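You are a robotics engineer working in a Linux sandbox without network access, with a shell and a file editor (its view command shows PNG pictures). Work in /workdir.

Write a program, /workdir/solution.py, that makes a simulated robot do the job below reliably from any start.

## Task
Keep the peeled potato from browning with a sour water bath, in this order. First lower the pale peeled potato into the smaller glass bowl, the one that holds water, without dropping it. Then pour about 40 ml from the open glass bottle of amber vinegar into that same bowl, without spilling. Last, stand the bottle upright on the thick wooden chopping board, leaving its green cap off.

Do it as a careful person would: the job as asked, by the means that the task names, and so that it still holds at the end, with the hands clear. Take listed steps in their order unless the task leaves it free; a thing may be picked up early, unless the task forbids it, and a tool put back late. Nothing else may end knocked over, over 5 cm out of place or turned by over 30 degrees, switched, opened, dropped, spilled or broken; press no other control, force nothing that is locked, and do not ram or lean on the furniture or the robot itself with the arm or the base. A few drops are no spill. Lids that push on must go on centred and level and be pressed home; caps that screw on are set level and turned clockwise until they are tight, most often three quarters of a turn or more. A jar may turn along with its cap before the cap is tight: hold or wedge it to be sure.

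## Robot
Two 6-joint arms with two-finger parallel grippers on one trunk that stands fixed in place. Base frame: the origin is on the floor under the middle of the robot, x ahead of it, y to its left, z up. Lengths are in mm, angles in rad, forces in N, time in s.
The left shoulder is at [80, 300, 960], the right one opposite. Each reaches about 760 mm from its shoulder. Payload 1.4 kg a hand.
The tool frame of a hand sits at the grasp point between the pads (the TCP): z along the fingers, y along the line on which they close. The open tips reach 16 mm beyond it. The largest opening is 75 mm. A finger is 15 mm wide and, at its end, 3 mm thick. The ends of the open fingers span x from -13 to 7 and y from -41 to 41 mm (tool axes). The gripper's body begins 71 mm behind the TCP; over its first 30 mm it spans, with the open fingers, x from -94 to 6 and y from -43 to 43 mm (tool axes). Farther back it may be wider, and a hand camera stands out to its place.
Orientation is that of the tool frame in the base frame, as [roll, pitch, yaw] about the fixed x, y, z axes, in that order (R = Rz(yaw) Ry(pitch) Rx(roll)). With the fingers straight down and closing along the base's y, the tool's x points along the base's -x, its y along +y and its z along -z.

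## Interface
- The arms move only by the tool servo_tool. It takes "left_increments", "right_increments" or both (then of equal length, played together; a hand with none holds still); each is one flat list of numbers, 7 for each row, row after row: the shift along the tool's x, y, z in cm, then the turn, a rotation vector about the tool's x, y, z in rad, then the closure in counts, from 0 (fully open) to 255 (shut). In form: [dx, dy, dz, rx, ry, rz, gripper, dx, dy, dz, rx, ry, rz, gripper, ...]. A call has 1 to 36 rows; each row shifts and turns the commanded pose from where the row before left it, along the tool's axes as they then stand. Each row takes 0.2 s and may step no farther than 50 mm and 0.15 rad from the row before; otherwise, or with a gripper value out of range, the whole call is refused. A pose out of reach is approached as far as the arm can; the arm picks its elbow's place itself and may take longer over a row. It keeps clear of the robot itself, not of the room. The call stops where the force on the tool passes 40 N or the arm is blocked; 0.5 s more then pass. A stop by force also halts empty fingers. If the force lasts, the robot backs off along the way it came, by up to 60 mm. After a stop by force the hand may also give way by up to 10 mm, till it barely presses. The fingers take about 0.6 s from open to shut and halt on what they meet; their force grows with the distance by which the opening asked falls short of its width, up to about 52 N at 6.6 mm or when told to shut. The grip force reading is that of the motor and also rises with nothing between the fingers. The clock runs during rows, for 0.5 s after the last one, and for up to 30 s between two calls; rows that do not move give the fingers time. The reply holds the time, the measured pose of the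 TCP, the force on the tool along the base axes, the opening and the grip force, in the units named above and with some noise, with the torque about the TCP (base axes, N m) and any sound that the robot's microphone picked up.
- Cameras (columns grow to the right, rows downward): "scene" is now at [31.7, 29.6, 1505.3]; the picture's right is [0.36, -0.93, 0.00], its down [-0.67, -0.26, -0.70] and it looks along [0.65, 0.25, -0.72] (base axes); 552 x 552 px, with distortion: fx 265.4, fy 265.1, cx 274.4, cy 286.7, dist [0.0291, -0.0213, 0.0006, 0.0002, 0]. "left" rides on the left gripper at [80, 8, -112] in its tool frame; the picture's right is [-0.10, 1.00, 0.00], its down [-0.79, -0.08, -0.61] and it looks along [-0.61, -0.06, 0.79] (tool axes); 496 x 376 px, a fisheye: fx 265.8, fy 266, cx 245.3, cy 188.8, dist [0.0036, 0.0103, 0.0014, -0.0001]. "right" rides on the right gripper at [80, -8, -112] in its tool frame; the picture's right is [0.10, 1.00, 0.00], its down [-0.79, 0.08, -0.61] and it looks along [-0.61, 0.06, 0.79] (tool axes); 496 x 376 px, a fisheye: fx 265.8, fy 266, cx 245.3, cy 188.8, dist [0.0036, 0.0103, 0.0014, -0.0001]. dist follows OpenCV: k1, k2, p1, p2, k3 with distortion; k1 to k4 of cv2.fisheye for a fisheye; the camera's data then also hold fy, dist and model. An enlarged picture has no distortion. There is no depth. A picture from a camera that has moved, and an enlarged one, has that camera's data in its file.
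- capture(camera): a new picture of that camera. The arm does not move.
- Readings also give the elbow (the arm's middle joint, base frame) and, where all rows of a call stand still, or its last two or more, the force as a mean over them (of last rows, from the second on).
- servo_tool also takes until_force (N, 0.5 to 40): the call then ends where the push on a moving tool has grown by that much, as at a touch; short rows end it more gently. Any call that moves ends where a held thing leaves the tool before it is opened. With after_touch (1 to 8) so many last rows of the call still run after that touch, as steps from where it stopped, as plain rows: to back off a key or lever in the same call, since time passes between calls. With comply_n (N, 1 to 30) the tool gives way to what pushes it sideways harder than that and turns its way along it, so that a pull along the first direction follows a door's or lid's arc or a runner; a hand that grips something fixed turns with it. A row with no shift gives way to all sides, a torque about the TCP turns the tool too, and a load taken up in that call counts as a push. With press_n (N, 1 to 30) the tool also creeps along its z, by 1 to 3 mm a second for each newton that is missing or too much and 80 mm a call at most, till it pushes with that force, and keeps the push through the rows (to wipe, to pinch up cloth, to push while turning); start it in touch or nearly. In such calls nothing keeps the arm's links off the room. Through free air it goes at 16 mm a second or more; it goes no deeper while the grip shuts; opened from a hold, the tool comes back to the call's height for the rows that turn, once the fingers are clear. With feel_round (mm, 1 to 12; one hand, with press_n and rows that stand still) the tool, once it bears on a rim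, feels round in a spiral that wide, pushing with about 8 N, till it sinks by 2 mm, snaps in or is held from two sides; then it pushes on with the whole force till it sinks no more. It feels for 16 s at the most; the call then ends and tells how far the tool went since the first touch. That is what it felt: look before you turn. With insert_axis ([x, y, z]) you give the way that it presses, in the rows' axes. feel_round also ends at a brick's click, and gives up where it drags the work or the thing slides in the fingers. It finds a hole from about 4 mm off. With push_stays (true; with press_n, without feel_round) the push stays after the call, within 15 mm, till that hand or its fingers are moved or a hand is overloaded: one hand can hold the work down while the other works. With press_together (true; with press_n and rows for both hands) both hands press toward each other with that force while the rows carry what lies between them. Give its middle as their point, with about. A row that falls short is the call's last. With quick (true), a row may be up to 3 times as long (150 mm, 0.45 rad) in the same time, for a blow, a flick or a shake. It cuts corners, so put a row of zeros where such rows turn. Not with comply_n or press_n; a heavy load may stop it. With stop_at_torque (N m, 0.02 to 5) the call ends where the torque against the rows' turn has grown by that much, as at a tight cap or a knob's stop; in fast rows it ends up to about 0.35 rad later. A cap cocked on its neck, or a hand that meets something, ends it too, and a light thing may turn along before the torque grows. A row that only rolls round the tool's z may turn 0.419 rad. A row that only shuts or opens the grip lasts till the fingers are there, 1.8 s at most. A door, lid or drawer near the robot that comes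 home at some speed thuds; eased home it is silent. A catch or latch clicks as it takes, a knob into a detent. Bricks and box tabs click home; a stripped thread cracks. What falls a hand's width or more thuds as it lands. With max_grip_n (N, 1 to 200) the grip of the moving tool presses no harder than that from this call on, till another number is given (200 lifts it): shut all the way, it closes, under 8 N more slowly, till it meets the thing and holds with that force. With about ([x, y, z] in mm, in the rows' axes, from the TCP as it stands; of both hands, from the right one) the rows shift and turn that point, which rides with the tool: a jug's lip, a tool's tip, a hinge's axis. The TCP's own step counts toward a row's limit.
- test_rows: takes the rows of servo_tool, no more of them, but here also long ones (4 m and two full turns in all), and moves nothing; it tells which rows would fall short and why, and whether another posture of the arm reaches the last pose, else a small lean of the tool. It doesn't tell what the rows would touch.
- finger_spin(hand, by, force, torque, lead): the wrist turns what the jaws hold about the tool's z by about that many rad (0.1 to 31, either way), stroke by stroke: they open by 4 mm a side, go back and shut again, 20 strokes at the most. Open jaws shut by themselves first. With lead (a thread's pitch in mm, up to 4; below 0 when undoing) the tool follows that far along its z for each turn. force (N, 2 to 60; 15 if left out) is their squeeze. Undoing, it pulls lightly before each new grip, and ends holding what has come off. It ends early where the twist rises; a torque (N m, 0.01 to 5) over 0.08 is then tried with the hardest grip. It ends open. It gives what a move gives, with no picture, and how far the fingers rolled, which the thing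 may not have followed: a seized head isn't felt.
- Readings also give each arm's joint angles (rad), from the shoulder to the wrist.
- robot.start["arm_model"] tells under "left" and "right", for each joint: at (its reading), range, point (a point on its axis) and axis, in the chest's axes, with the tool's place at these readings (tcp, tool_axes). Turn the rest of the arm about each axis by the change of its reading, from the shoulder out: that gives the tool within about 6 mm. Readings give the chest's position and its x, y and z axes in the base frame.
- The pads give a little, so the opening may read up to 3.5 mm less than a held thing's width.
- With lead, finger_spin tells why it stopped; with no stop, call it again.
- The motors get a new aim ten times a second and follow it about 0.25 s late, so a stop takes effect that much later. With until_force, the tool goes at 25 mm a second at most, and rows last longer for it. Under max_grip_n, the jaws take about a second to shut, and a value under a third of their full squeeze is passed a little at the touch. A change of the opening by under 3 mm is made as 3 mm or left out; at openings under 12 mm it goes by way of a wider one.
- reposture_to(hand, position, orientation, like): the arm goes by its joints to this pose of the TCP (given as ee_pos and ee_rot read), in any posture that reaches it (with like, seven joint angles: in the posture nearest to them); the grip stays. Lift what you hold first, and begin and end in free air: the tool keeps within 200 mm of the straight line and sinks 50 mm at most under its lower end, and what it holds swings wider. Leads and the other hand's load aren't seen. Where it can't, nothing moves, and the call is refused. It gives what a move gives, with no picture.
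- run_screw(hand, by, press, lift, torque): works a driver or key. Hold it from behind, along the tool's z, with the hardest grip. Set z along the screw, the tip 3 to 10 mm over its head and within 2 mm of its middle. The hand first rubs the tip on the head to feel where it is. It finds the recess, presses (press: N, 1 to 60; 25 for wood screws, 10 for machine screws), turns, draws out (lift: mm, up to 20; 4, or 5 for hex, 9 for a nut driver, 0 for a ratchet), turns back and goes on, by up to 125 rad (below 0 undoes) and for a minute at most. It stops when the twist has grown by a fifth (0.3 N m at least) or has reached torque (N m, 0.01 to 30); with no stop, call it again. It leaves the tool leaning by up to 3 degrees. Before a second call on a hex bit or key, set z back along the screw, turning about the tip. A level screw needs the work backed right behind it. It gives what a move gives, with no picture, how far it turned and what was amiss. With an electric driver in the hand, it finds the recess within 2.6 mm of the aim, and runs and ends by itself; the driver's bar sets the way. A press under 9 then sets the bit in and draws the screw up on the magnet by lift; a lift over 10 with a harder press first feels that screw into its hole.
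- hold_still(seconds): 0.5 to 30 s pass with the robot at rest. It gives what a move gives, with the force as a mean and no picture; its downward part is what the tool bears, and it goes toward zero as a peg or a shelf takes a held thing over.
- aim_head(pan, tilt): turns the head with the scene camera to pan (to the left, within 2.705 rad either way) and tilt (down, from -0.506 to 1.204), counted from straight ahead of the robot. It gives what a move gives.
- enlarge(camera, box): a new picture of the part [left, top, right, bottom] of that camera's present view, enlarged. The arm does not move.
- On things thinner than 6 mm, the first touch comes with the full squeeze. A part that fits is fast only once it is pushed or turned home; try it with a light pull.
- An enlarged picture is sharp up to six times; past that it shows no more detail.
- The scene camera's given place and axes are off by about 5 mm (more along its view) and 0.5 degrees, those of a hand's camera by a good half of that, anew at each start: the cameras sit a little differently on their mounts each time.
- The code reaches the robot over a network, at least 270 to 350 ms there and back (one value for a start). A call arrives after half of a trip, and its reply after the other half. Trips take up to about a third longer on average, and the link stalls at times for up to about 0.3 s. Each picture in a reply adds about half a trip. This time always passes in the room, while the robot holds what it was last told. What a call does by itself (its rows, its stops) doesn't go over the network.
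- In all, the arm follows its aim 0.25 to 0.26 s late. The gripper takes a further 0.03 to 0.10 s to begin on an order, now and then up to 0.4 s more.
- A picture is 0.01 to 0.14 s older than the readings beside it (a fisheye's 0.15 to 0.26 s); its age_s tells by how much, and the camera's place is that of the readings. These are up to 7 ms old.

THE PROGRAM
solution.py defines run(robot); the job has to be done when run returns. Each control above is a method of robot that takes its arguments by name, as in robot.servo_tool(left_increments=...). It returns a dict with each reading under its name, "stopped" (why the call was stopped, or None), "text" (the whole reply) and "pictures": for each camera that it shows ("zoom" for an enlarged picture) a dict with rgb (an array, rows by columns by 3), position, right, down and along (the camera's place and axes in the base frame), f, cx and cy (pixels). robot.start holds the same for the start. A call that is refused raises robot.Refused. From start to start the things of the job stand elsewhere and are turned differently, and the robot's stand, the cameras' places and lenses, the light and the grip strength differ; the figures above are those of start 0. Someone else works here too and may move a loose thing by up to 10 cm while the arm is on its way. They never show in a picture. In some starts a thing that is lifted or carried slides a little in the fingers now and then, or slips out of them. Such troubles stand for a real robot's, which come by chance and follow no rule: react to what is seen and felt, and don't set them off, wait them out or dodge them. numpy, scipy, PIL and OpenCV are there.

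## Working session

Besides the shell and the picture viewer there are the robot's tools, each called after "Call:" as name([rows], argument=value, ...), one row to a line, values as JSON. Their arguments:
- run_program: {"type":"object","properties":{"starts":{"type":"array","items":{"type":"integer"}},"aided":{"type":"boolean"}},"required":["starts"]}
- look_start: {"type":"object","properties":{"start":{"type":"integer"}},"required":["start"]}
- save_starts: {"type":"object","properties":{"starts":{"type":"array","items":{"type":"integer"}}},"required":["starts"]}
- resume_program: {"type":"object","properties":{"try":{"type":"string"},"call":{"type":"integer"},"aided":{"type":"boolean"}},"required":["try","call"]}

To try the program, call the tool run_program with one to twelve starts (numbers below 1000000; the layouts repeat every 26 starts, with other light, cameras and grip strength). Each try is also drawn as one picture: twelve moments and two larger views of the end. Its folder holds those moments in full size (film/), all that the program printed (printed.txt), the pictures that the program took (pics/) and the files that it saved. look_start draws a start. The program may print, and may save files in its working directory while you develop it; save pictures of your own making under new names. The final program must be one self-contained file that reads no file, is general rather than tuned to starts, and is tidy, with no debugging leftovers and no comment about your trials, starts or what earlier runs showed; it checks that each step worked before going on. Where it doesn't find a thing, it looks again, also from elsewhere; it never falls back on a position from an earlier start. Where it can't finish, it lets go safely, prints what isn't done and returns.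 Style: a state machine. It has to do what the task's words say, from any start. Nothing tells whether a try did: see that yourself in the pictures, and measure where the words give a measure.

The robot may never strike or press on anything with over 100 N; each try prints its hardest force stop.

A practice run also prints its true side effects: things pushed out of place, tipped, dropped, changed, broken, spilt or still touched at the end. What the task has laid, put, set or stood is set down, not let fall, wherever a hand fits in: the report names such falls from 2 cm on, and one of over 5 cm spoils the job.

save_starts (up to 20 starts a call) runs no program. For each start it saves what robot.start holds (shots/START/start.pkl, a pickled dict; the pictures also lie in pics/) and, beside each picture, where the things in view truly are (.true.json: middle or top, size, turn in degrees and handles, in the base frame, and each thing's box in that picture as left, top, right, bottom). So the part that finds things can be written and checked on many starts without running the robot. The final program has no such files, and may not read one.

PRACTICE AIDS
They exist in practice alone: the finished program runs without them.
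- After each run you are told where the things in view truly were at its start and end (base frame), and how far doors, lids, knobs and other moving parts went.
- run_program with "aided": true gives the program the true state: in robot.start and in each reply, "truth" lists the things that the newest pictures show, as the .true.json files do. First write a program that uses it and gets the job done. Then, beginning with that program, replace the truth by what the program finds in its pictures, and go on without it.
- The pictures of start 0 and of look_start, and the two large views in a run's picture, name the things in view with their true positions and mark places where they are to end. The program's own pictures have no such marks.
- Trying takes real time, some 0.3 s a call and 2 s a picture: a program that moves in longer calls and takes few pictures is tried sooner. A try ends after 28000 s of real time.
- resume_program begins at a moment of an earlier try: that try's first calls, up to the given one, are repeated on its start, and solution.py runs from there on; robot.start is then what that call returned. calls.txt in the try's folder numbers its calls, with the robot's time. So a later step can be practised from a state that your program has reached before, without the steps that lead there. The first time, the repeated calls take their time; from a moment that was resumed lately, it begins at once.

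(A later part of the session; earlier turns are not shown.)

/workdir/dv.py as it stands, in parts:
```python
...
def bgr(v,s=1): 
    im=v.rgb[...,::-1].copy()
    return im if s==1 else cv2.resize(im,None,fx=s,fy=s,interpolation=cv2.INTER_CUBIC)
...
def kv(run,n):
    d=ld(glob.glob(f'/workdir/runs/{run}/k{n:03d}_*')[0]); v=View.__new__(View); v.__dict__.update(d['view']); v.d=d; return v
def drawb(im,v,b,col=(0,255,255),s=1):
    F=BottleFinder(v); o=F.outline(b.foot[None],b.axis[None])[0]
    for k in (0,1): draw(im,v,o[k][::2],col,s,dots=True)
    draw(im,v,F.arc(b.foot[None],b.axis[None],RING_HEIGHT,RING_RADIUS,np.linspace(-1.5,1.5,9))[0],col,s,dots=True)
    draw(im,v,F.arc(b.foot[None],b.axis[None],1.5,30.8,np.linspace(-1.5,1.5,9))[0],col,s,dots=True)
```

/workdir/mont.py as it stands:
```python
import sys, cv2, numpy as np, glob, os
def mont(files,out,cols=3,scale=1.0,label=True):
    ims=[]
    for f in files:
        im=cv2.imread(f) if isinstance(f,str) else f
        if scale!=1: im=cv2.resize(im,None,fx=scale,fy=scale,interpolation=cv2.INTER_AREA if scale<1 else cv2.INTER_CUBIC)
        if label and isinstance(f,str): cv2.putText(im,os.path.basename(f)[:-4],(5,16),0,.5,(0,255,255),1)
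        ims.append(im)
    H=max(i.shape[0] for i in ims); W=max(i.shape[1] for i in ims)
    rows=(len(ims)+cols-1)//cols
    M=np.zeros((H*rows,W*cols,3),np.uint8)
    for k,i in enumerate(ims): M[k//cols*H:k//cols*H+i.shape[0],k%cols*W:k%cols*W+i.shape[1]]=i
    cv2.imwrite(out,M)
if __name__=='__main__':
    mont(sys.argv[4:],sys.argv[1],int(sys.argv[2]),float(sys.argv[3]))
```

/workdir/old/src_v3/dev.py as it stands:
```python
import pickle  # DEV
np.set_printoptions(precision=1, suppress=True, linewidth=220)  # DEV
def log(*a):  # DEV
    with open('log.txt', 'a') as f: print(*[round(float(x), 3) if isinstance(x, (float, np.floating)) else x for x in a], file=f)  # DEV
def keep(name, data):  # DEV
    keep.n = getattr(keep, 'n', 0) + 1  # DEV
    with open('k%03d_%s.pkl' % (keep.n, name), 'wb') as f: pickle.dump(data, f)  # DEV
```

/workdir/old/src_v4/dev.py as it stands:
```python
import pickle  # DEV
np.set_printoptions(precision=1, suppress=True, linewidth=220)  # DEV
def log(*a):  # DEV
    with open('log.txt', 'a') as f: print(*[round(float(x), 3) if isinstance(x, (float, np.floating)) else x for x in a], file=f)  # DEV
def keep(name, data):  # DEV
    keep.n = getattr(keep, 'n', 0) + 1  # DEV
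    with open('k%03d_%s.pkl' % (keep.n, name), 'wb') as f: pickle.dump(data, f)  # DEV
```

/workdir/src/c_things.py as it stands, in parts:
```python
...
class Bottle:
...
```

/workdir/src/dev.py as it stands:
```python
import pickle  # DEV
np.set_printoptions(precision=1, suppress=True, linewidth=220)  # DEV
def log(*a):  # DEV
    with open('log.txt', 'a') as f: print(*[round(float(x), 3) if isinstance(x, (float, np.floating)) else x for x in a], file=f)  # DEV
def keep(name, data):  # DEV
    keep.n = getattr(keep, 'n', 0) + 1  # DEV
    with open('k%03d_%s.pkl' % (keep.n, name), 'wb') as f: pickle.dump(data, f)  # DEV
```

```bash
cd /workdir && grep -nE '^(bottle|STATE)' runs/039_start7/log.txt | awk '/relay_bottle/{f=1} f' | head -50 | cut -c1-90; grep -h '^bottle' runs/031_*/log.txt runs/03[67]_*/log.txt | awk '{print $NF"/"$(NF-1)}' | sort -n | head -12 | tr '\n' ' '; ls runs/039_start7 | grep -E 'k0[5-9]|k1' | tr '\n' ' ' | sed 's/.pkl//g'
```

```text
171:STATE relay_bottle
183:STATE recover
184:STATE clear_hands
187:STATE survey
191:bottle [656.6 -97.1 921.8] 0.702 0.914 0.718
192:STATE choose_step
195:STATE relay_bottle
225:STATE survey
229:bottle [ 421.3 -127.5  920.1] 0.39 0.816 0.444
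230:bottle [ 418.6 -128.2  921.6] 0.863 0.832 0.442
231:bottle [417.8 444.  920.7] 0.513 -0.004 0.401
235:bottle [ 419.7 -126.1  919.1] 0.889 0.846 0.431
236:bottle [ 419.5 -126.1  919.2] 0.92 0.843 0.431
237:bottle [420.3 445.7 919.4] 0.228 -0.0 0.419
241:bottle [ 418.2 -128.6  921.2] 1.188 0.819 0.434
242:bottle [ 418.8 -128.8  921.3] 1.291 0.833 0.439
243:bottle [422.2 448.3 921.2] 0.754 0.008 0.396
247:bottle [ 422.1 -124.4  920.2] 0.48 0.824 0.436
248:bottle [ 423.2 -125.1  917.9] 0.822 0.844 0.437
249:bottle [420.6 444.6 920.9] 0.667 0.006 0.404
253:bottle [ 416.1 -135.5  918.7] 2.991 0.876 0.602
254:STATE choose_step
256:STATE pick_bottle
273:STATE recover
274:STATE clear_hands
278:STATE survey
282:bottle [ 422.6 -128.   919.2] 0.403 0.82 0.439
283:bottle [ 422.1 -127.9  918.2] 0.62 0.829 0.441
284:bottle [424.3 450.6 918.7] 0.917 0.003 0.407
288:bottle [ 419.3 -126.1  919.7] 0.93 0.838 0.429
289:bottle [ 416.8 -122.   921.1] 0.814 0.844 0.439
290:bottle [386.8 399.5 960.9] 0.325 0.005 0.399
294:bottle [ 418.5 -128.9  921.9] 1.228 0.819 0.442
295:bottle [ 418.4 -128.6  919.6] 1.004 0.824 0.425
296:bottle [422.8 448.8 920.7] 0.738 0.006 0.399
300:bottle [ 421.8 -125.6  920.6] 0.365 0.825 0.444
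301:bottle [ 421.4 -128.4  921.2] 0.791 0.83 0.442
302:bottle [421.7 445.8 917.3] 0.862 -0.001 0.421
306:bottle [ 420.3 -129.3  920.3] 1.046 0.851 0.463
307:bottle [ 418.9 -124.   920.4] 0.516 0.855 0.433
308:bottle [390.  405.2 959.5] 1.026 0.005 0.427
309:STATE search_by_hand
317:bottle [ 425.4 -163.2  922.1] 2.731 0.588 0.636
320:STATE choose_step
322:STATE pick_bottle
332:STATE recover
333:STATE clear_hands
336:STATE survey
340:bottle [ 420.6 -124.2  920.7] 0.73 0.824 0.395
341:bottle [ 421.  -129.7  919.6] 0.923 0.83 0.434
0.607/0.936 0.614/0.856 0.616/0.883 0.618/0.889 0.625/0.885 0.626/0.908 0.628/0.826 0.632/0.874 0.636/0.872 0.654/0.794 0.655/0.939 0.656/0.9 k050_zoom k051_zoom k052_zoom k053_right k054_zoom k055_right k056_head k057_zoom k058_zoom k059_zoom k060_right k061_zoom k062_right k063_zoom k064_right k065_right k066_zoom k067_right k068_right k069_head k070_zoom k071_zoom k072_zoom k073_zoom k074_zoom k075_zoom k076_zoom k077_head k078_zoom k079_zoom k080_zoom k081_zoom k082_zoom k083_zoom k084_zoom k085_head k086_zoom k087_zoom k088_zoom k089_zoom k090_zoom k091_zoom k092_zoom k093_head k094_zoom k095_zoom k096_zoom k097_zoom k098_zoom k099_zoom k100_zoom k101_head k102_zoom k103_zoom k104_zoom k105_left k106_zoom k107_left k108_zoom k109_left k110_head k111_zoom k112_zoom k113_zoom k114_zoom k115_zoom k116_zoom k117_zoom k118_head k119_zoom k120_zoom k121_zoom k122_zoom k123_zoom k124_zoom k125_zoom k126_head k127_zoom k128_zoom k129_zoom k130_zoom k131_zoom k132_zoom k133_zoom k134_head k135_zoom k136_zoom k137_zoom k138_zoom k139_zoom k140_zoom k141_zoom k142_head k143_zoom k144_zoom k145_zoom k146_zoom k147_zoom k148_zoom k149_zoom k150_left k151_left k152_left k153_left k154_left k155_head k156_zoom k157_zoom k158_zoom k159_zoom k160_zoom k161_zoom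 k162_zoom k163_head k164_zoom k165_zoom k166_zoom k167_zoom k168_zoom k169_zoom k170_zoom k171_head k172_zoom k173_zoom k174_zoom k175_left k176_zoom k177_left k178_zoom k179_left k180_left k181_zoom k182_left k183_zoom k184_right k185_holder k186_zoom k187_right k188_holder k189_zoom k190_right k191_holder k192_zoom k193_zoom k194_zoom k195_right k196_holder k197_zoom k198_right k199_holder 
```

```bash
cd /workdir && cat > t63.py <<'E'
from dv import *
ims=[]
for n,f in ((71,(421.3,-127.5,920.1)),(72,(421.3,-127.5,920.1)),(104,(416.1,-135.5,921))):
    v=kv('039_start7',n); im=bgr(v); drawb(im,v,Bottle(f)); ims.append(im)
cv2.imwrite('dbg/m.png',np.hstack(ims))
E
python3 t63.py; sed -n 195,224p runs/039_start7/log.txt | grep -E 'move|borne' | tail -7 | cut -c1-120
```

```text
  move r 9 [ 426.8 -122.5 1063.6] err [ 1.3  1.2 -0.5] [0.1 0.2 0.1] w 61.6 t 252.3 lead 49 0.18
  move r 26 [ 426.  -120.3 1006.6] err [0.5 3.4 0.6] [-0.1 -0.3  0.6] w 61.6 t 258.4 lead 25 0.08
borne at -2.433
  move r 4 [ 426.6 -120.8 1007.8] err [1.1 3.  1.2] [-0.  -0.5  0.5] w 61.6 t 260.1 lead 6 0.02
  move r 5 [ 426.5 -120.6 1007.8] err [1.  3.2 1.2] [-0.  -0.5  0.5] w 74.5 t 262.5 lead 6 0.02
  move r 12 [ 330.3 -167.7 1054.5] err [-0.7  1.7  0.4] [-0.1 -0.3  0.6] w 74.5 t 266.3 lead 4 0.01
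  move r 15 [ 264.6 -478.3 1060.3] err [-0.4  1.7  0.3] [-0.1  0.1  0.3] w 74.5 t 270.3 lead 3 0.01
```

View /workdir/dbg/m.png

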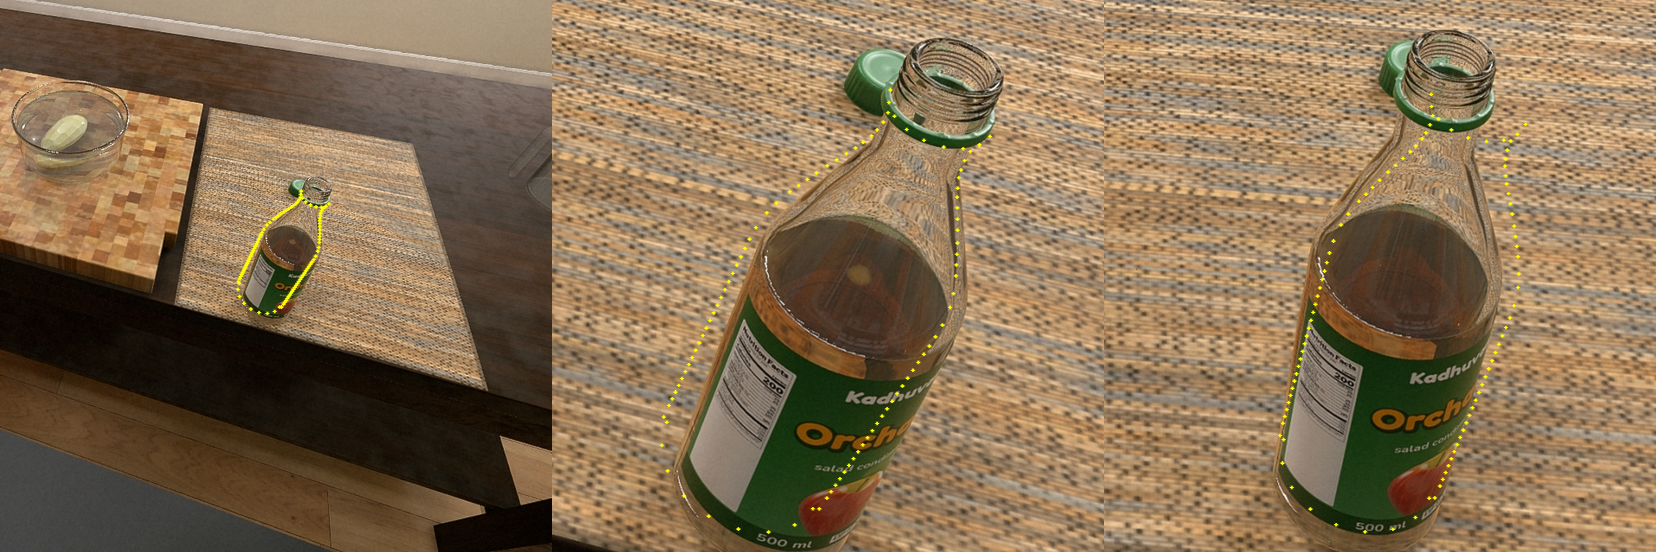

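```bash
cd /workdir && ls && wc -l src/*.py && cat build.sh && cat sm.sh
```

```text
bowls.pkl
build.sh
dbg
dv.py
e1.py
e10.py
e2.py
e3.py
e4.py
e5.py
e6.py
e7.py
e8.py
e9.py
ed.py
kin.py
layouts.pkl
levels.pkl
mont.py
old
pics
runs
shots
sights.pkl
sips.pkl
sm.sh
solution.py
src
start0
t1.py
t10.py
t11.py
t12.py
t13.py
t14.py
t15.py
t16.py
t17.py
t18.py
t19.py
t2.py
t20.py
t21.py
t22.py
t23.py
t24.py
t25.py
t26.py
t27.py
t28.py
t29.py
t3.py
t30.py
t31.py
t32.py
t33.py
t34.py
t35.py
t35b.py
t36.py
t37.py
t38.py
t39.py
t4.py
t40.py
t41.py
t42.py
t43.py
t44.py
t45.py
t46.py
t47.py
t48.py
t49.py
t5.py
t50.py
t51.py
t52.py
t53.py
t54.py
t55.py
t56.py
t57.py
t58.py
t59.py
t6.py
t60.py
t61.py
t62.py
t63.py
t7.py
t8.py
t9.py
tab.py
   272 src/a_base.py
   173 src/c_things.py
   318 src/d_vision.py
     7 src/dev.py
   105 src/e_register.py
   312 src/f_plan.py
   229 src/g_arm.py
    30 src/x1.py
    11 src/x2.py
    14 src/x3.py
    38 src/x4.py
    24 src/x5.py
    20 src/x6.py
     9 src/x7.py
    44 src/x8.py
   440 src/y_job.py
    33 src/z_x3.py
    38 src/z_x4.py
    38 src/z_x5.py
  2155 total
#!/bin/bash
cd /workdir; cat src/a_base.py src/dev.py src/[b-h]_*.py src/y_job.py "$@" > solution.py; python3 -m pyflakes solution.py 2>/dev/null | head; python3 -c "import ast;ast.parse(open('solution.py').read())"; wc -l solution.py
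#!/bin/bash
# summary of runs
for r in runs/$1_*; do echo "== $r $(grep -c SETBACK $r/log.txt) setbacks; max lead $(grep -o 'lead [0-9]* [0-9.]*' $r/log.txt | awk '{print $3}' | sort -n | tail -1); borne $(grep 'borne at' $r/log.txt | awk '{printf "%.0f ",$3}'); grips $(grep '^grip' $r/log.txt | awk '{printf "%s ",$2}')"
grep -E 'MEASURE|SIP|POURED' $r/log.txt | awk '/MEASURE/{v=$NF; s=$(NF-2)} /SIP/{printf "[%.0f@%.1f %.1fs]",$3,$8,$10} /POURED/{if(n++==0) printf "V0=%.0f ",v; else printf "%.1f(e%.1f,s%.2f) ",$2,$5,s} END{print ""}'
grep -hE 'sound|hear|MOVED' $r/log.txt | sed 's/.*lead//' | cut -c1-150; done
```

```bash
cd /workdir && cat src/y_job.py
```

```text
# ---------------------------------------------------------------- the job

class Job:
    """A state machine: each state does one step, checks it, and returns the next state."""

    HEAD_AIMS = ((0.1, 0.75), (0.3, 0.8), (-0.15, 0.75), (0.1, 0.55), (0.1, 0.95))
    SHOWINGS = ((rad(38.0), -0.05), (rad(33.0), 0.1), (rad(50.0), -0.15))  # the bottle's tilt and azimuth
    MOST_STEPS, MOST_SETBACKS, MOST_SIPS, MOST_RELAYS = 150, 12, 20, 5

    def __init__(self, robot):
        self.robot, self.scene, self.head, self.dose = robot, Scene(), Head(robot), Dose()
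        self.left, self.right = Arm(robot, "left", self.scene), Arm(robot, "right", self.scene)
        self.soaking = self.standing = self.retried = False
        self.setbacks = self.sips = self.showings = self.relays = 0
        self.tipped = self.shown = self.sighted = self.doubted = self.overseen = None

    def run(self):
        state = self.clear_view
        for _ in range(self.MOST_STEPS):
            log('STATE', state.__name__)  # DEV
            try:
                state = state()
            except (Setback, self.robot.Refused) as trouble:
                print("Setback:", trouble)
                log('SETBACK', trouble)  # DEV
                self.setbacks += 1
                state = self.recover if self.setbacks < self.MOST_SETBACKS else self.give_up
            if state is None:
                break
        else:
            self.give_up()
        self.report()

    # -- looking

    def find_board_and_bowl(self):
        scene, head = self.scene, self.head
        board = find_board(head.view)
        overview = board and head.zoom(level_grid(board.centre, 235.0, 470.0))
        board = board and refine_board(overview, board)
        if not board:
            return False
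        bowl, seen = find_bowl(overview, board.centre, 170.0, np.zeros(overview.rgb.shape[:2], bool))
        if seen > BOWL_SEEN:
            scene.board, scene.bowl, scene.overview = board, bowl, overview
        return seen > BOWL_SEEN

    def find_potato(self, zoom):
        """Look for the potato on the board, then beside it, with a camera that enlarges round given points."""
        board, bowl = self.scene.board, self.scene.bowl
        for place in (board.centre, board.centre - 340.0 * board.axes[:, 1]):
            potato, seen = PotatoFinder(zoom(level_grid(place, 235.0, 470.0)), board).search(place, 300.0)
            if seen > POTATO_SEEN and bowl.distance(potato.centre) > 8.0:
                return potato
        return None

    def find_bottle(self, zoom, last):
        """Look for the standing bottle where it was last seen, then beside the board, then on it."""
        board = self.scene.board
        for place in ([last.foot] if last else []) + [board.centre - 340.0 * board.axes[:, 1], board.centre]:
            view = zoom([level_grid(place * [1, 1, 0] + z * UP, 190.0, 380.0) for z in (TABLE_TOP, 1170.0)])
            bottle = BottleFinder(view).search(board.put(level_grid(place, 260.0, 2.0).reshape(-1, 3)))[0]
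            bottle, ring, outline = BottleFinder(zoom(bottle.hull())).fit(bottle, 2.0, 0.01)
            log('bottle', bottle.foot, deg(bottle.tilt), ring, outline)  # DEV
            if ring > RING_SEEN and outline > OUTLINE_SEEN:
                return Bottle(board.put(bottle.at(120.0)))
        return None

    def find_loose_things(self, zoom, last_bottle=None):
        """Look for the potato and the bottle, as far as they are still missing. Are both known now?"""
        scene = self.scene
        if not (self.soaking or scene.potato):
            self.soaking = potato_shows_in(scene.bowl, zoom(level_grid(scene.board.centre, 235.0, 470.0)), scene.board)
            scene.potato = None if self.soaking else self.find_potato(zoom)
        scene.bottle = scene.bottle or self.find_bottle(zoom, last_bottle)
        scene.open_wood = (~covered(scene.overview, scene.things(), 4)).astype(np.float32)
        return bool(scene.bottle and (self.soaking or scene.potato))

    def bowl_view(self):
        """The head camera's picture of the bowl's surroundings, and what the arms may hide of it."""
        view = self.head.zoom(level_grid(self.scene.bowl.rim, 190.0, 380.0))
        return view, self.left.hides(view) | self.right.hides(view)

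    def bowl_stays(self):
        """Look past the arms: false if enough of the bowl's place is in view, and the bowl is not there."""
        bowl, (view, hidden) = self.scene.bowl, self.bowl_view()
        if sample(hidden.astype(np.float32), view.project(circle(bowl.rim, BOWL_RADIUS))).mean() > 0.6:
            return True
        return find_bowl(view, bowl.foot, 3.0, hidden, share=0.3)[1] > BOWL_SEEN

    def find_bowl_anew(self):
        view, hidden = self.bowl_view()
        bowl, seen = find_bowl(view, self.scene.bowl.foot, 115.0, hidden)
        if seen < BOWL_SEEN:
            raise Setback("the bowl is not to be seen")
        log('BOWL MOVED', bowl.foot - self.scene.bowl.foot)  # DEV
        self.scene.bowl = bowl

    def check_bottle_stays(self):
        """The head camera tells a shift along the hand's line of sight, which the hand's own camera can miss."""
        if self.overseen is None:
            return
        view = self.head.zoom(self.overseen.hull())
        neck = view.project(self.overseen.at(RING_HEIGHT)[None])
        in_sight = view.shows(neck, 8)[0] and not sample((self.left.hides(view) | self.right.hides(view)).astype(np.float32), neck)[0]
        log('overseen', in_sight, BottleFinder(view).fit(self.overseen, 2.0, 0.01)[1:])  # DEV
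        if in_sight and BottleFinder(view).fit(self.overseen, 2.0, 0.01)[1] < 2.0 * RING_SEEN:
            raise Setback("the bottle is not where it was")

    def calibrate(self, arm):
        """Learn where the arm truly is, from a view of the board taken well clear of everything."""
        arm.travel(required(arm.planner.board_view(arm.camera), "view of the board"), 10.0)
        if not arm.locate()[1]:
            raise Setback(f"the {arm.side} hand's camera did not recognise the board")

    def sight_potato(self, arm):
        """Check from the hand that the potato still lies there. Gives how far it lies off along the closing line."""
        view, expected = arm.locate()[0], self.scene.potato
        potato, seen = PotatoFinder(view, self.scene.board, own_fingers(view, arm)).search(expected.centre, 60.0, expected)
        shift, closing = potato.centre - expected.centre, unit(arm.pose[1][:, 1] * [1, 1, 0])
        log('potato at', shift, shift @ closing, deg(potato.yaw - expected.yaw) % 180, seen)  # DEV
        askew = abs(math.sin(potato.yaw - expected.yaw))
        confirmed = self.doubted and norm(self.doubted.centre - expected.centre) < 8.0
        if not confirmed and (seen < 0.4 * POTATO_SEEN or norm(shift) > 25.0 or abs(shift @ closing) > 12.0 or askew > 0.5):
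            self.doubted = expected
            raise Setback("the potato is not where it was")
        return closing * np.clip(shift @ closing, -15.0, 15.0)

    def sight_bottle(self, arm, near):
        """Fit the standing bottle in the hand's picture: that tells its place, and the hand's height and tilt."""
        self.check_bottle_stays()
        scene, view = self.scene, arm.look()
        leeway = (2.0, 0.008, 0.3) if near else (8.0, 0.025, 0.7)
        bottle, ring, outline = BottleFinder(view, own_fingers(view, arm)).fit(scene.bottle, *leeway)
        log('sight', bottle.at(100) - scene.bottle.at(100), deg(bottle.axis[:2]), ring, outline)  # DEV
        if outline < OUTLINE_SEEN or not near and ring < 0.7 * RING_SEEN:
            raise Setback("the bottle is not where it was")
        in_hand = bottle.moved(*inverse(*arm.pose))
        if not near:
            arm.offsets.learn(arm.reading, bottle.at(100.0), (scene.bottle.foot - bottle.foot) * UP,
                              np.cross(bottle.axis, UP), np.diag([0.0, 0.0, 1 / 3.0, 1 / 0.015, 1 / 0.015, 0.0]) ** 2)
        scene.bottle = Bottle(scene.board.put(in_hand.moved(*arm.pose).at(100.0)))

    # -- handling

    def lift_potato(self, arm):
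        scene = self.scene
        self.calibrate(arm)
        before, near, (p, R), lifted = required(arm.planner.potato_grasp(), "grasp of the potato")
        arm.travel(before)
        shift = self.sight_potato(arm)
        arm.way_out = [before]
        arm.go([(near[0] + shift, R)], speed=80.0)
        shift = self.sight_potato(arm)
        arm.go([(p + shift, R)], speed=60.0)
        potato, scene.potato, self.retried = scene.potato.moved(shift, np.eye(3)), None, False
        arm.take(potato, 30.0, [lifted])

    def lay_potato(self, arm, above, lying):
        arm.way_out = [above]
        arm.go([(lying[0] + 20.0 * UP, lying[1])], 4.0, speed=60.0)
        arm.look()  # DEV
        potato = arm.set_down(lying, [above], closure=12)
        arm.look()  # DEV
        arm.back_out()
        return potato

    def lay_potato_on_board(self, arm):
        """Lay the held potato where the left hand takes it easily: clear of the bowl, lengthwise to the shoulder."""
        board, bowl = self.scene.board, self.scene.bowl

        def unfit(centre, lengthwise):
            way = (centre - self.left.kinematics.base) * [1, 1, 0]
            return ((over(board.outside(centre), -50.0) / 10.0) ** 2 + (over(85.0, bowl.distance(centre + 60.0 * UP)) / 10.0) ** 2
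                    + (over(np.linalg.norm(way, axis=-1), 540.0) / 30.0) ** 2
                    + (over(np.abs(np.cross(unit(way), lengthwise)[..., 2]), 0.5) / 0.1) ** 2)

        above, lying = required(arm.planner.potato_release(arm.held, board.centre, 200.0, unfit), "place for the potato")
        arm.travel(above, speed=120.0)
        arm.locate()
        self.scene.potato = self.lay_potato(arm, above, lying)
        arm.withdraw()

    def lift_bottle(self, arm):
        scene = self.scene
        self.calibrate(arm)
        standoff = beside(scene.bottle, *required(arm.planner.bottle_grasp(), "grasp of the bottle"), *STANDOFF)
        arm.travel(standoff, 6.0)
        self.sight_bottle(arm, near=False)
        grasp = required(arm.planner.bottle_grasp(), "grasp of the bottle")
        arm.way_out = [standoff]
        arm.go([beside(scene.bottle, *grasp, NEAR_BOTTLE)], speed=80.0)
        self.sight_bottle(arm, near=True)
        lift = required(arm.planner.bottle_lift(grasp), "way to lift the bottle")
        arm.way_out = [beside(scene.bottle, *grasp, NEAR_BOTTLE), standoff]
        arm.go([beside(scene.bottle, *grasp)], speed=50.0)
        arm.look()  # DEV
        self.check_bottle_stays()
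        self.retried = False
        bottle, scene.bottle = scene.bottle, None
        arm.take(bottle, 200.0, lift)
        arm.look()  # DEV

    def stand_bottle(self, arm, on_board):
        """Stand the held bottle on the board, or else beside it within the left arm's easy reach."""
        board, bowl = self.scene.board, self.scene.bowl

        def unfit(foot):
            if on_board:
                return (over(board.outside(foot), -80.0) / 10.0) ** 2 + (over(100.0, bowl.distance(foot + BOWL_HEIGHT * UP)) / 15.0) ** 2
            reach = np.linalg.norm((foot - self.left.kinematics.base)[..., :2], axis=-1)
            return (over(110.0, board.outside(foot)) / 15.0) ** 2 + (over(reach, 560.0) / 25.0) ** 2

        (p, R), *way_out = required(arm.planner.bottle_stand(arm.held, unfit), "place for the bottle")
        above = carrying(p + 55.0 * UP, R)
        arm.travel(above, 6.0, speed=110.0)
        arm.way_out = [above]
        self.scene.bottle = Bottle(board.put(arm.set_down((p, R), way_out).foot))
        arm.look()  # DEV
        arm.withdraw()

    # -- states

    def clear_view(self):
        for arm in (self.left, self.right):
            p = arm.pose[0]
            raised = [(p + [-10.0, 0.0, 140.0], FINGERS_DOWN)] if p[2] < 1000.0 else []
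            bend = (np.array([290.0, 400.0 * arm.outward, 1045.0]), hand_axes(0.3 * arm.outward, 0.2))
            arm.glide(raised + ([bend] if abs(p[1]) < 400.0 else []) + [arm.rest])
        return self.survey

    def survey(self):
        """Find everything anew with the head camera, turning it as long as something is missing."""
        scene, last_bottle, board_found = self.scene, self.scene.bottle, False
        scene.potato = scene.bottle = None
        for aim in np.roll(self.HEAD_AIMS, -(self.setbacks // 3), axis=0).tolist():
            self.head.aim(*aim)
            if self.find_board_and_bowl():
                board_found = True
                all_found = self.find_loose_things(self.head.zoom, last_bottle)
                self.overseen = scene.bottle
                if all_found:
                    return self.choose_step
        if not board_found:
            raise Setback("the board with the bowl was not found")
        return self.search_by_hand

    def search_by_hand(self):
        """Look for what the head camera cannot see from the hands' places."""
        board = self.scene.board
        for arm, aside in ((self.left, 100.0), (self.right, 300.0)):
            self.calibrate(arm)
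            arm.travel(required(arm.planner.lookout(arm.camera, board.centre - aside * board.axes[:, 1] + 50.0 * UP), "lookout"), 10.0)
            found = self.find_loose_things(arm.look)
            arm.withdraw()
            if found:
                return self.choose_step
        raise Setback(f"the {'potato' if self.scene.bottle else 'bottle'} was not found")

    def choose_step(self):
        """Go on with the first step that is not done. Only the left arm reaches the bowl; the right one may help it."""
        self.standing = self.scene.board.outside(self.scene.bottle.foot) < -BOTTLE_RADIUS
        if self.soaking and self.dose.done() and self.standing:
            return None
        grasp, pick, relay = ((Planner.bottle_grasp, self.pick_bottle, self.relay_bottle) if self.soaking
                              else (Planner.potato_grasp, self.pick_potato, self.relay_potato))
        for most in (Planner.EASY, Planner.FAIR, Planner.HARD):
            if grasp(self.left.planner, most):
                return pick
            if self.relays < self.MOST_RELAYS and grasp(self.right.planner, most):
                return relay
        raise Setback(f"no hand reaches the {'bottle' if self.soaking else 'potato'}")

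    def relay_potato(self):
        self.lift_potato(self.right)
        self.relays += 1
        self.lay_potato_on_board(self.right)
        return self.survey

    def pick_potato(self):
        self.lift_potato(self.left)
        return self.lower_potato

    def lower_potato(self):
        arm, floor = self.left, self.scene.bowl.foot + BOWL_FLOOR * UP

        def unfit(centre, _):
            return (((centre - floor)[..., :2] / 14.0) ** 2).sum(-1)

        above, lying = required(arm.planner.potato_release(arm.held, floor, 16.0, unfit), "way into the bowl")
        arm.travel(above, speed=120.0)
        arm.locate()
        if not self.bowl_stays():
            arm.travel(arm.rest, 20.0, speed=120.0)
            self.find_bowl_anew()
            return self.lower_potato
        self.lay_potato(arm, above, lying)
        arm.withdraw()
        return self.survey

    def relay_bottle(self):
        self.lift_bottle(self.right)
        self.relays += 1
        self.stand_bottle(self.right, on_board=False)
        return self.survey

    def pick_bottle(self):
        if self.right.mount is None:
            self.calibrate(self.right)
            self.right.withdraw()
        self.lift_bottle(self.left)
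        self.dose.new_grasp()
        return self.put_bottle_down if self.dose.done() else self.approach_bowl

    def approach_bowl(self):
        """Carry the bottle beside the bowl, and set the right hand's camera to watch its liquid."""
        arm, eye = self.left, self.right
        eye.withdraw()
        if not self.bowl_stays():
            self.find_bowl_anew()
        self.tipped = required(arm.planner.pour(arm.held, rad([55.0, 70.0, 88.0])), "way to pour")
        self.shown = required(arm.planner.bottle_show(arm.held, *self.SHOWINGS[self.showings % 3]), "way to show the bottle")
        arm.travel(self.shown, 6.0, speed=110.0)
        eye.planner.reserved = [arm.planner.body(arm.planner.angles(*pose), arm.balls())
                                for pose in (self.shown, self.tipped(rad(45.0)), self.tipped(rad(85.0)))]
        eye.travel(required(eye.planner.watch(eye.camera, arm.held.moved(*self.shown), self.shown), "view of the bottle"), 6.0)
        self.sighted = None
        return self.measure

    def measure(self):
        """Read the volume in the bottle off the liquid's line."""
        arm = self.left
        view = self.right.look(arm.held.moved(*arm.pose).hull())
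        keep('holder', dict(pose=arm.pose, held=vars(arm.held), opening=arm.opening))  # DEV
        finder = BottleFinder(view)
        if self.sighted is None:
            self.sighted = finder.fit(arm.held.moved(*arm.pose), 12.0, 0.035, 0.5)[0].moved(*inverse(*arm.pose))
            log('first sighting', self.sighted.at(90) - arm.held.at(90), deg(np.cross(arm.held.axis, self.sighted.axis)))  # DEV
        bottle, ring, outline = finder.fit(self.sighted.moved(*arm.pose), 6.0, 0.03, 0.03)
        level, seen = find_level(view, bottle)
        volume = liquid_volume(level, bottle.tilt)
        now = bottle.moved(*inverse(*arm.pose))
        log('MEASURE', 'slid', now.at(90) - self.sighted.at(90), deg(np.cross(self.sighted.axis, now.axis)), ring, outline, 'tilt', deg(bottle.tilt), 'level', level, seen, 'V', volume)  # DEV
        if ring < RING_SEEN or seen < LEVEL_SEEN or not self.dose.believes(volume):
            self.showings += 1
            if self.showings % 3 == 0:
                raise Setback("the vinegar's level is not to be seen")
            return self.approach_bowl
        arm.held = Bottle(arm.held.foot + now.foot - self.sighted.foot, arm.held.axis + now.axis - self.sighted.axis)
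        self.sighted, arm.weight = now, Bottle.EMPTY_WEIGHT + 0.0099 * volume
        self.dose.note(volume)
        log('POURED', self.dose.poured, 'tilt error', deg(self.dose.tilt_error))  # DEV
        if self.dose.done():
            return self.leave_bowl
        return self.sip if self.sips < self.MOST_SIPS else self.give_up

    def sip(self):
        """Tip the bottle over the bowl for a few seconds, and show it again."""
        arm, dose = self.left, self.dose
        if not self.bowl_stays():
            return self.approach_bowl
        tilt, dry = dose.next_tilt(), rad(55.0)
        ready = tilt - rad(7.0)

        def tipping(first, last):
            return [self.tipped(t) for t in np.linspace(first, last, 5)[1:]]

        inward = arm.route(self.tipped(dry))
        arm.way_out, arm.trim = inward[::-1] + [self.shown], np.zeros(6)
        arm.play(paced(arm.aim, inward, 110.0) + paced(inward[-1], tipping(dry, ready), spin=0.25))
        lag = ready - arm.held.moved(*arm.pose).tilt
        self.sips += 1
        dose.last_sip = (tilt, dose.USUAL_TIME)
        arm.glide(tipping(ready, tilt + lag), spin=0.12)
        began, tilts = arm.clock, [arm.held.moved(*arm.pose).tilt]
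        while dose.time_for(tilts[-1]) > dose.LEAST_TIME + arm.clock - began + 0.7:
            arm.play([arm.aim] * 2)
            tilts.append(arm.held.moved(*arm.pose).tilt)
        dose.last_sip = (np.mean(tilts), dose.LEAST_TIME + arm.clock - began)
        log('SIP want', dose.next_amount(), 'tilt', deg(tilt), 'reached', deg(tilts[0]), deg(dose.last_sip[0]), 'for', dose.last_sip[1], 'lip', arm.held.moved(*arm.pose).at(233) - self.scene.bowl.rim, np.round(deg(tilts), 2).tolist())  # DEV
        arm.go(tipping(tilt, dry) + arm.way_out, 10.0, speed=110.0, spin=0.5)
        arm.way_out = []
        return self.measure

    def leave_bowl(self):
        self.right.withdraw()
        self.right.planner.reserved = []
        if not self.bowl_stays():
            self.find_bowl_anew()
        return self.put_bottle_down

    def put_bottle_down(self):
        self.stand_bottle(self.left, on_board=True)
        return self.survey

    def recover(self):
        """Try once more with what the left hand still holds; else begin anew with empty hands."""
        if not self.left.held or self.retried:
            return self.clear_hands
        self.retried = True
        self.left.back_out()
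        if isinstance(self.left.held, Potato):
            return self.lower_potato
        return self.leave_bowl if self.dose.done() else self.approach_bowl

    def clear_hands(self):
        """Set down what the hands still hold, and draw them back."""
        for arm in (self.right, self.left):
            if arm.held:
                arm.back_out()
            if isinstance(arm.held, Bottle):
                self.stand_bottle(arm, on_board=self.dose.done() and arm is self.left)
            elif arm.held:
                self.lay_potato_on_board(arm)
            elif self.scene.board:
                if arm.grip != OPEN:
                    arm.set_grip(OPEN)
                arm.withdraw()
            arm.planner.reserved = []
        return self.survey if self.scene.board else self.clear_view

    def give_up(self):
        for _ in range(3):
            try:
                self.clear_hands()
                break
            except (Setback, self.robot.Refused) as trouble:
                print("The hands could not be cleared:", trouble)

    def report(self):
        steps = (("lowering the potato into the water", self.soaking), ("pouring the vinegar", self.dose.done()),
                 ("standing the bottle on the board", self.standing))
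        undone = [name for name, done in steps if not done]
        print("Not done: " + "; ".join(undone) if undone else "Done", f"({self.dose.poured:.0f} ml poured).")


def run(robot):
    Job(robot).run()
```

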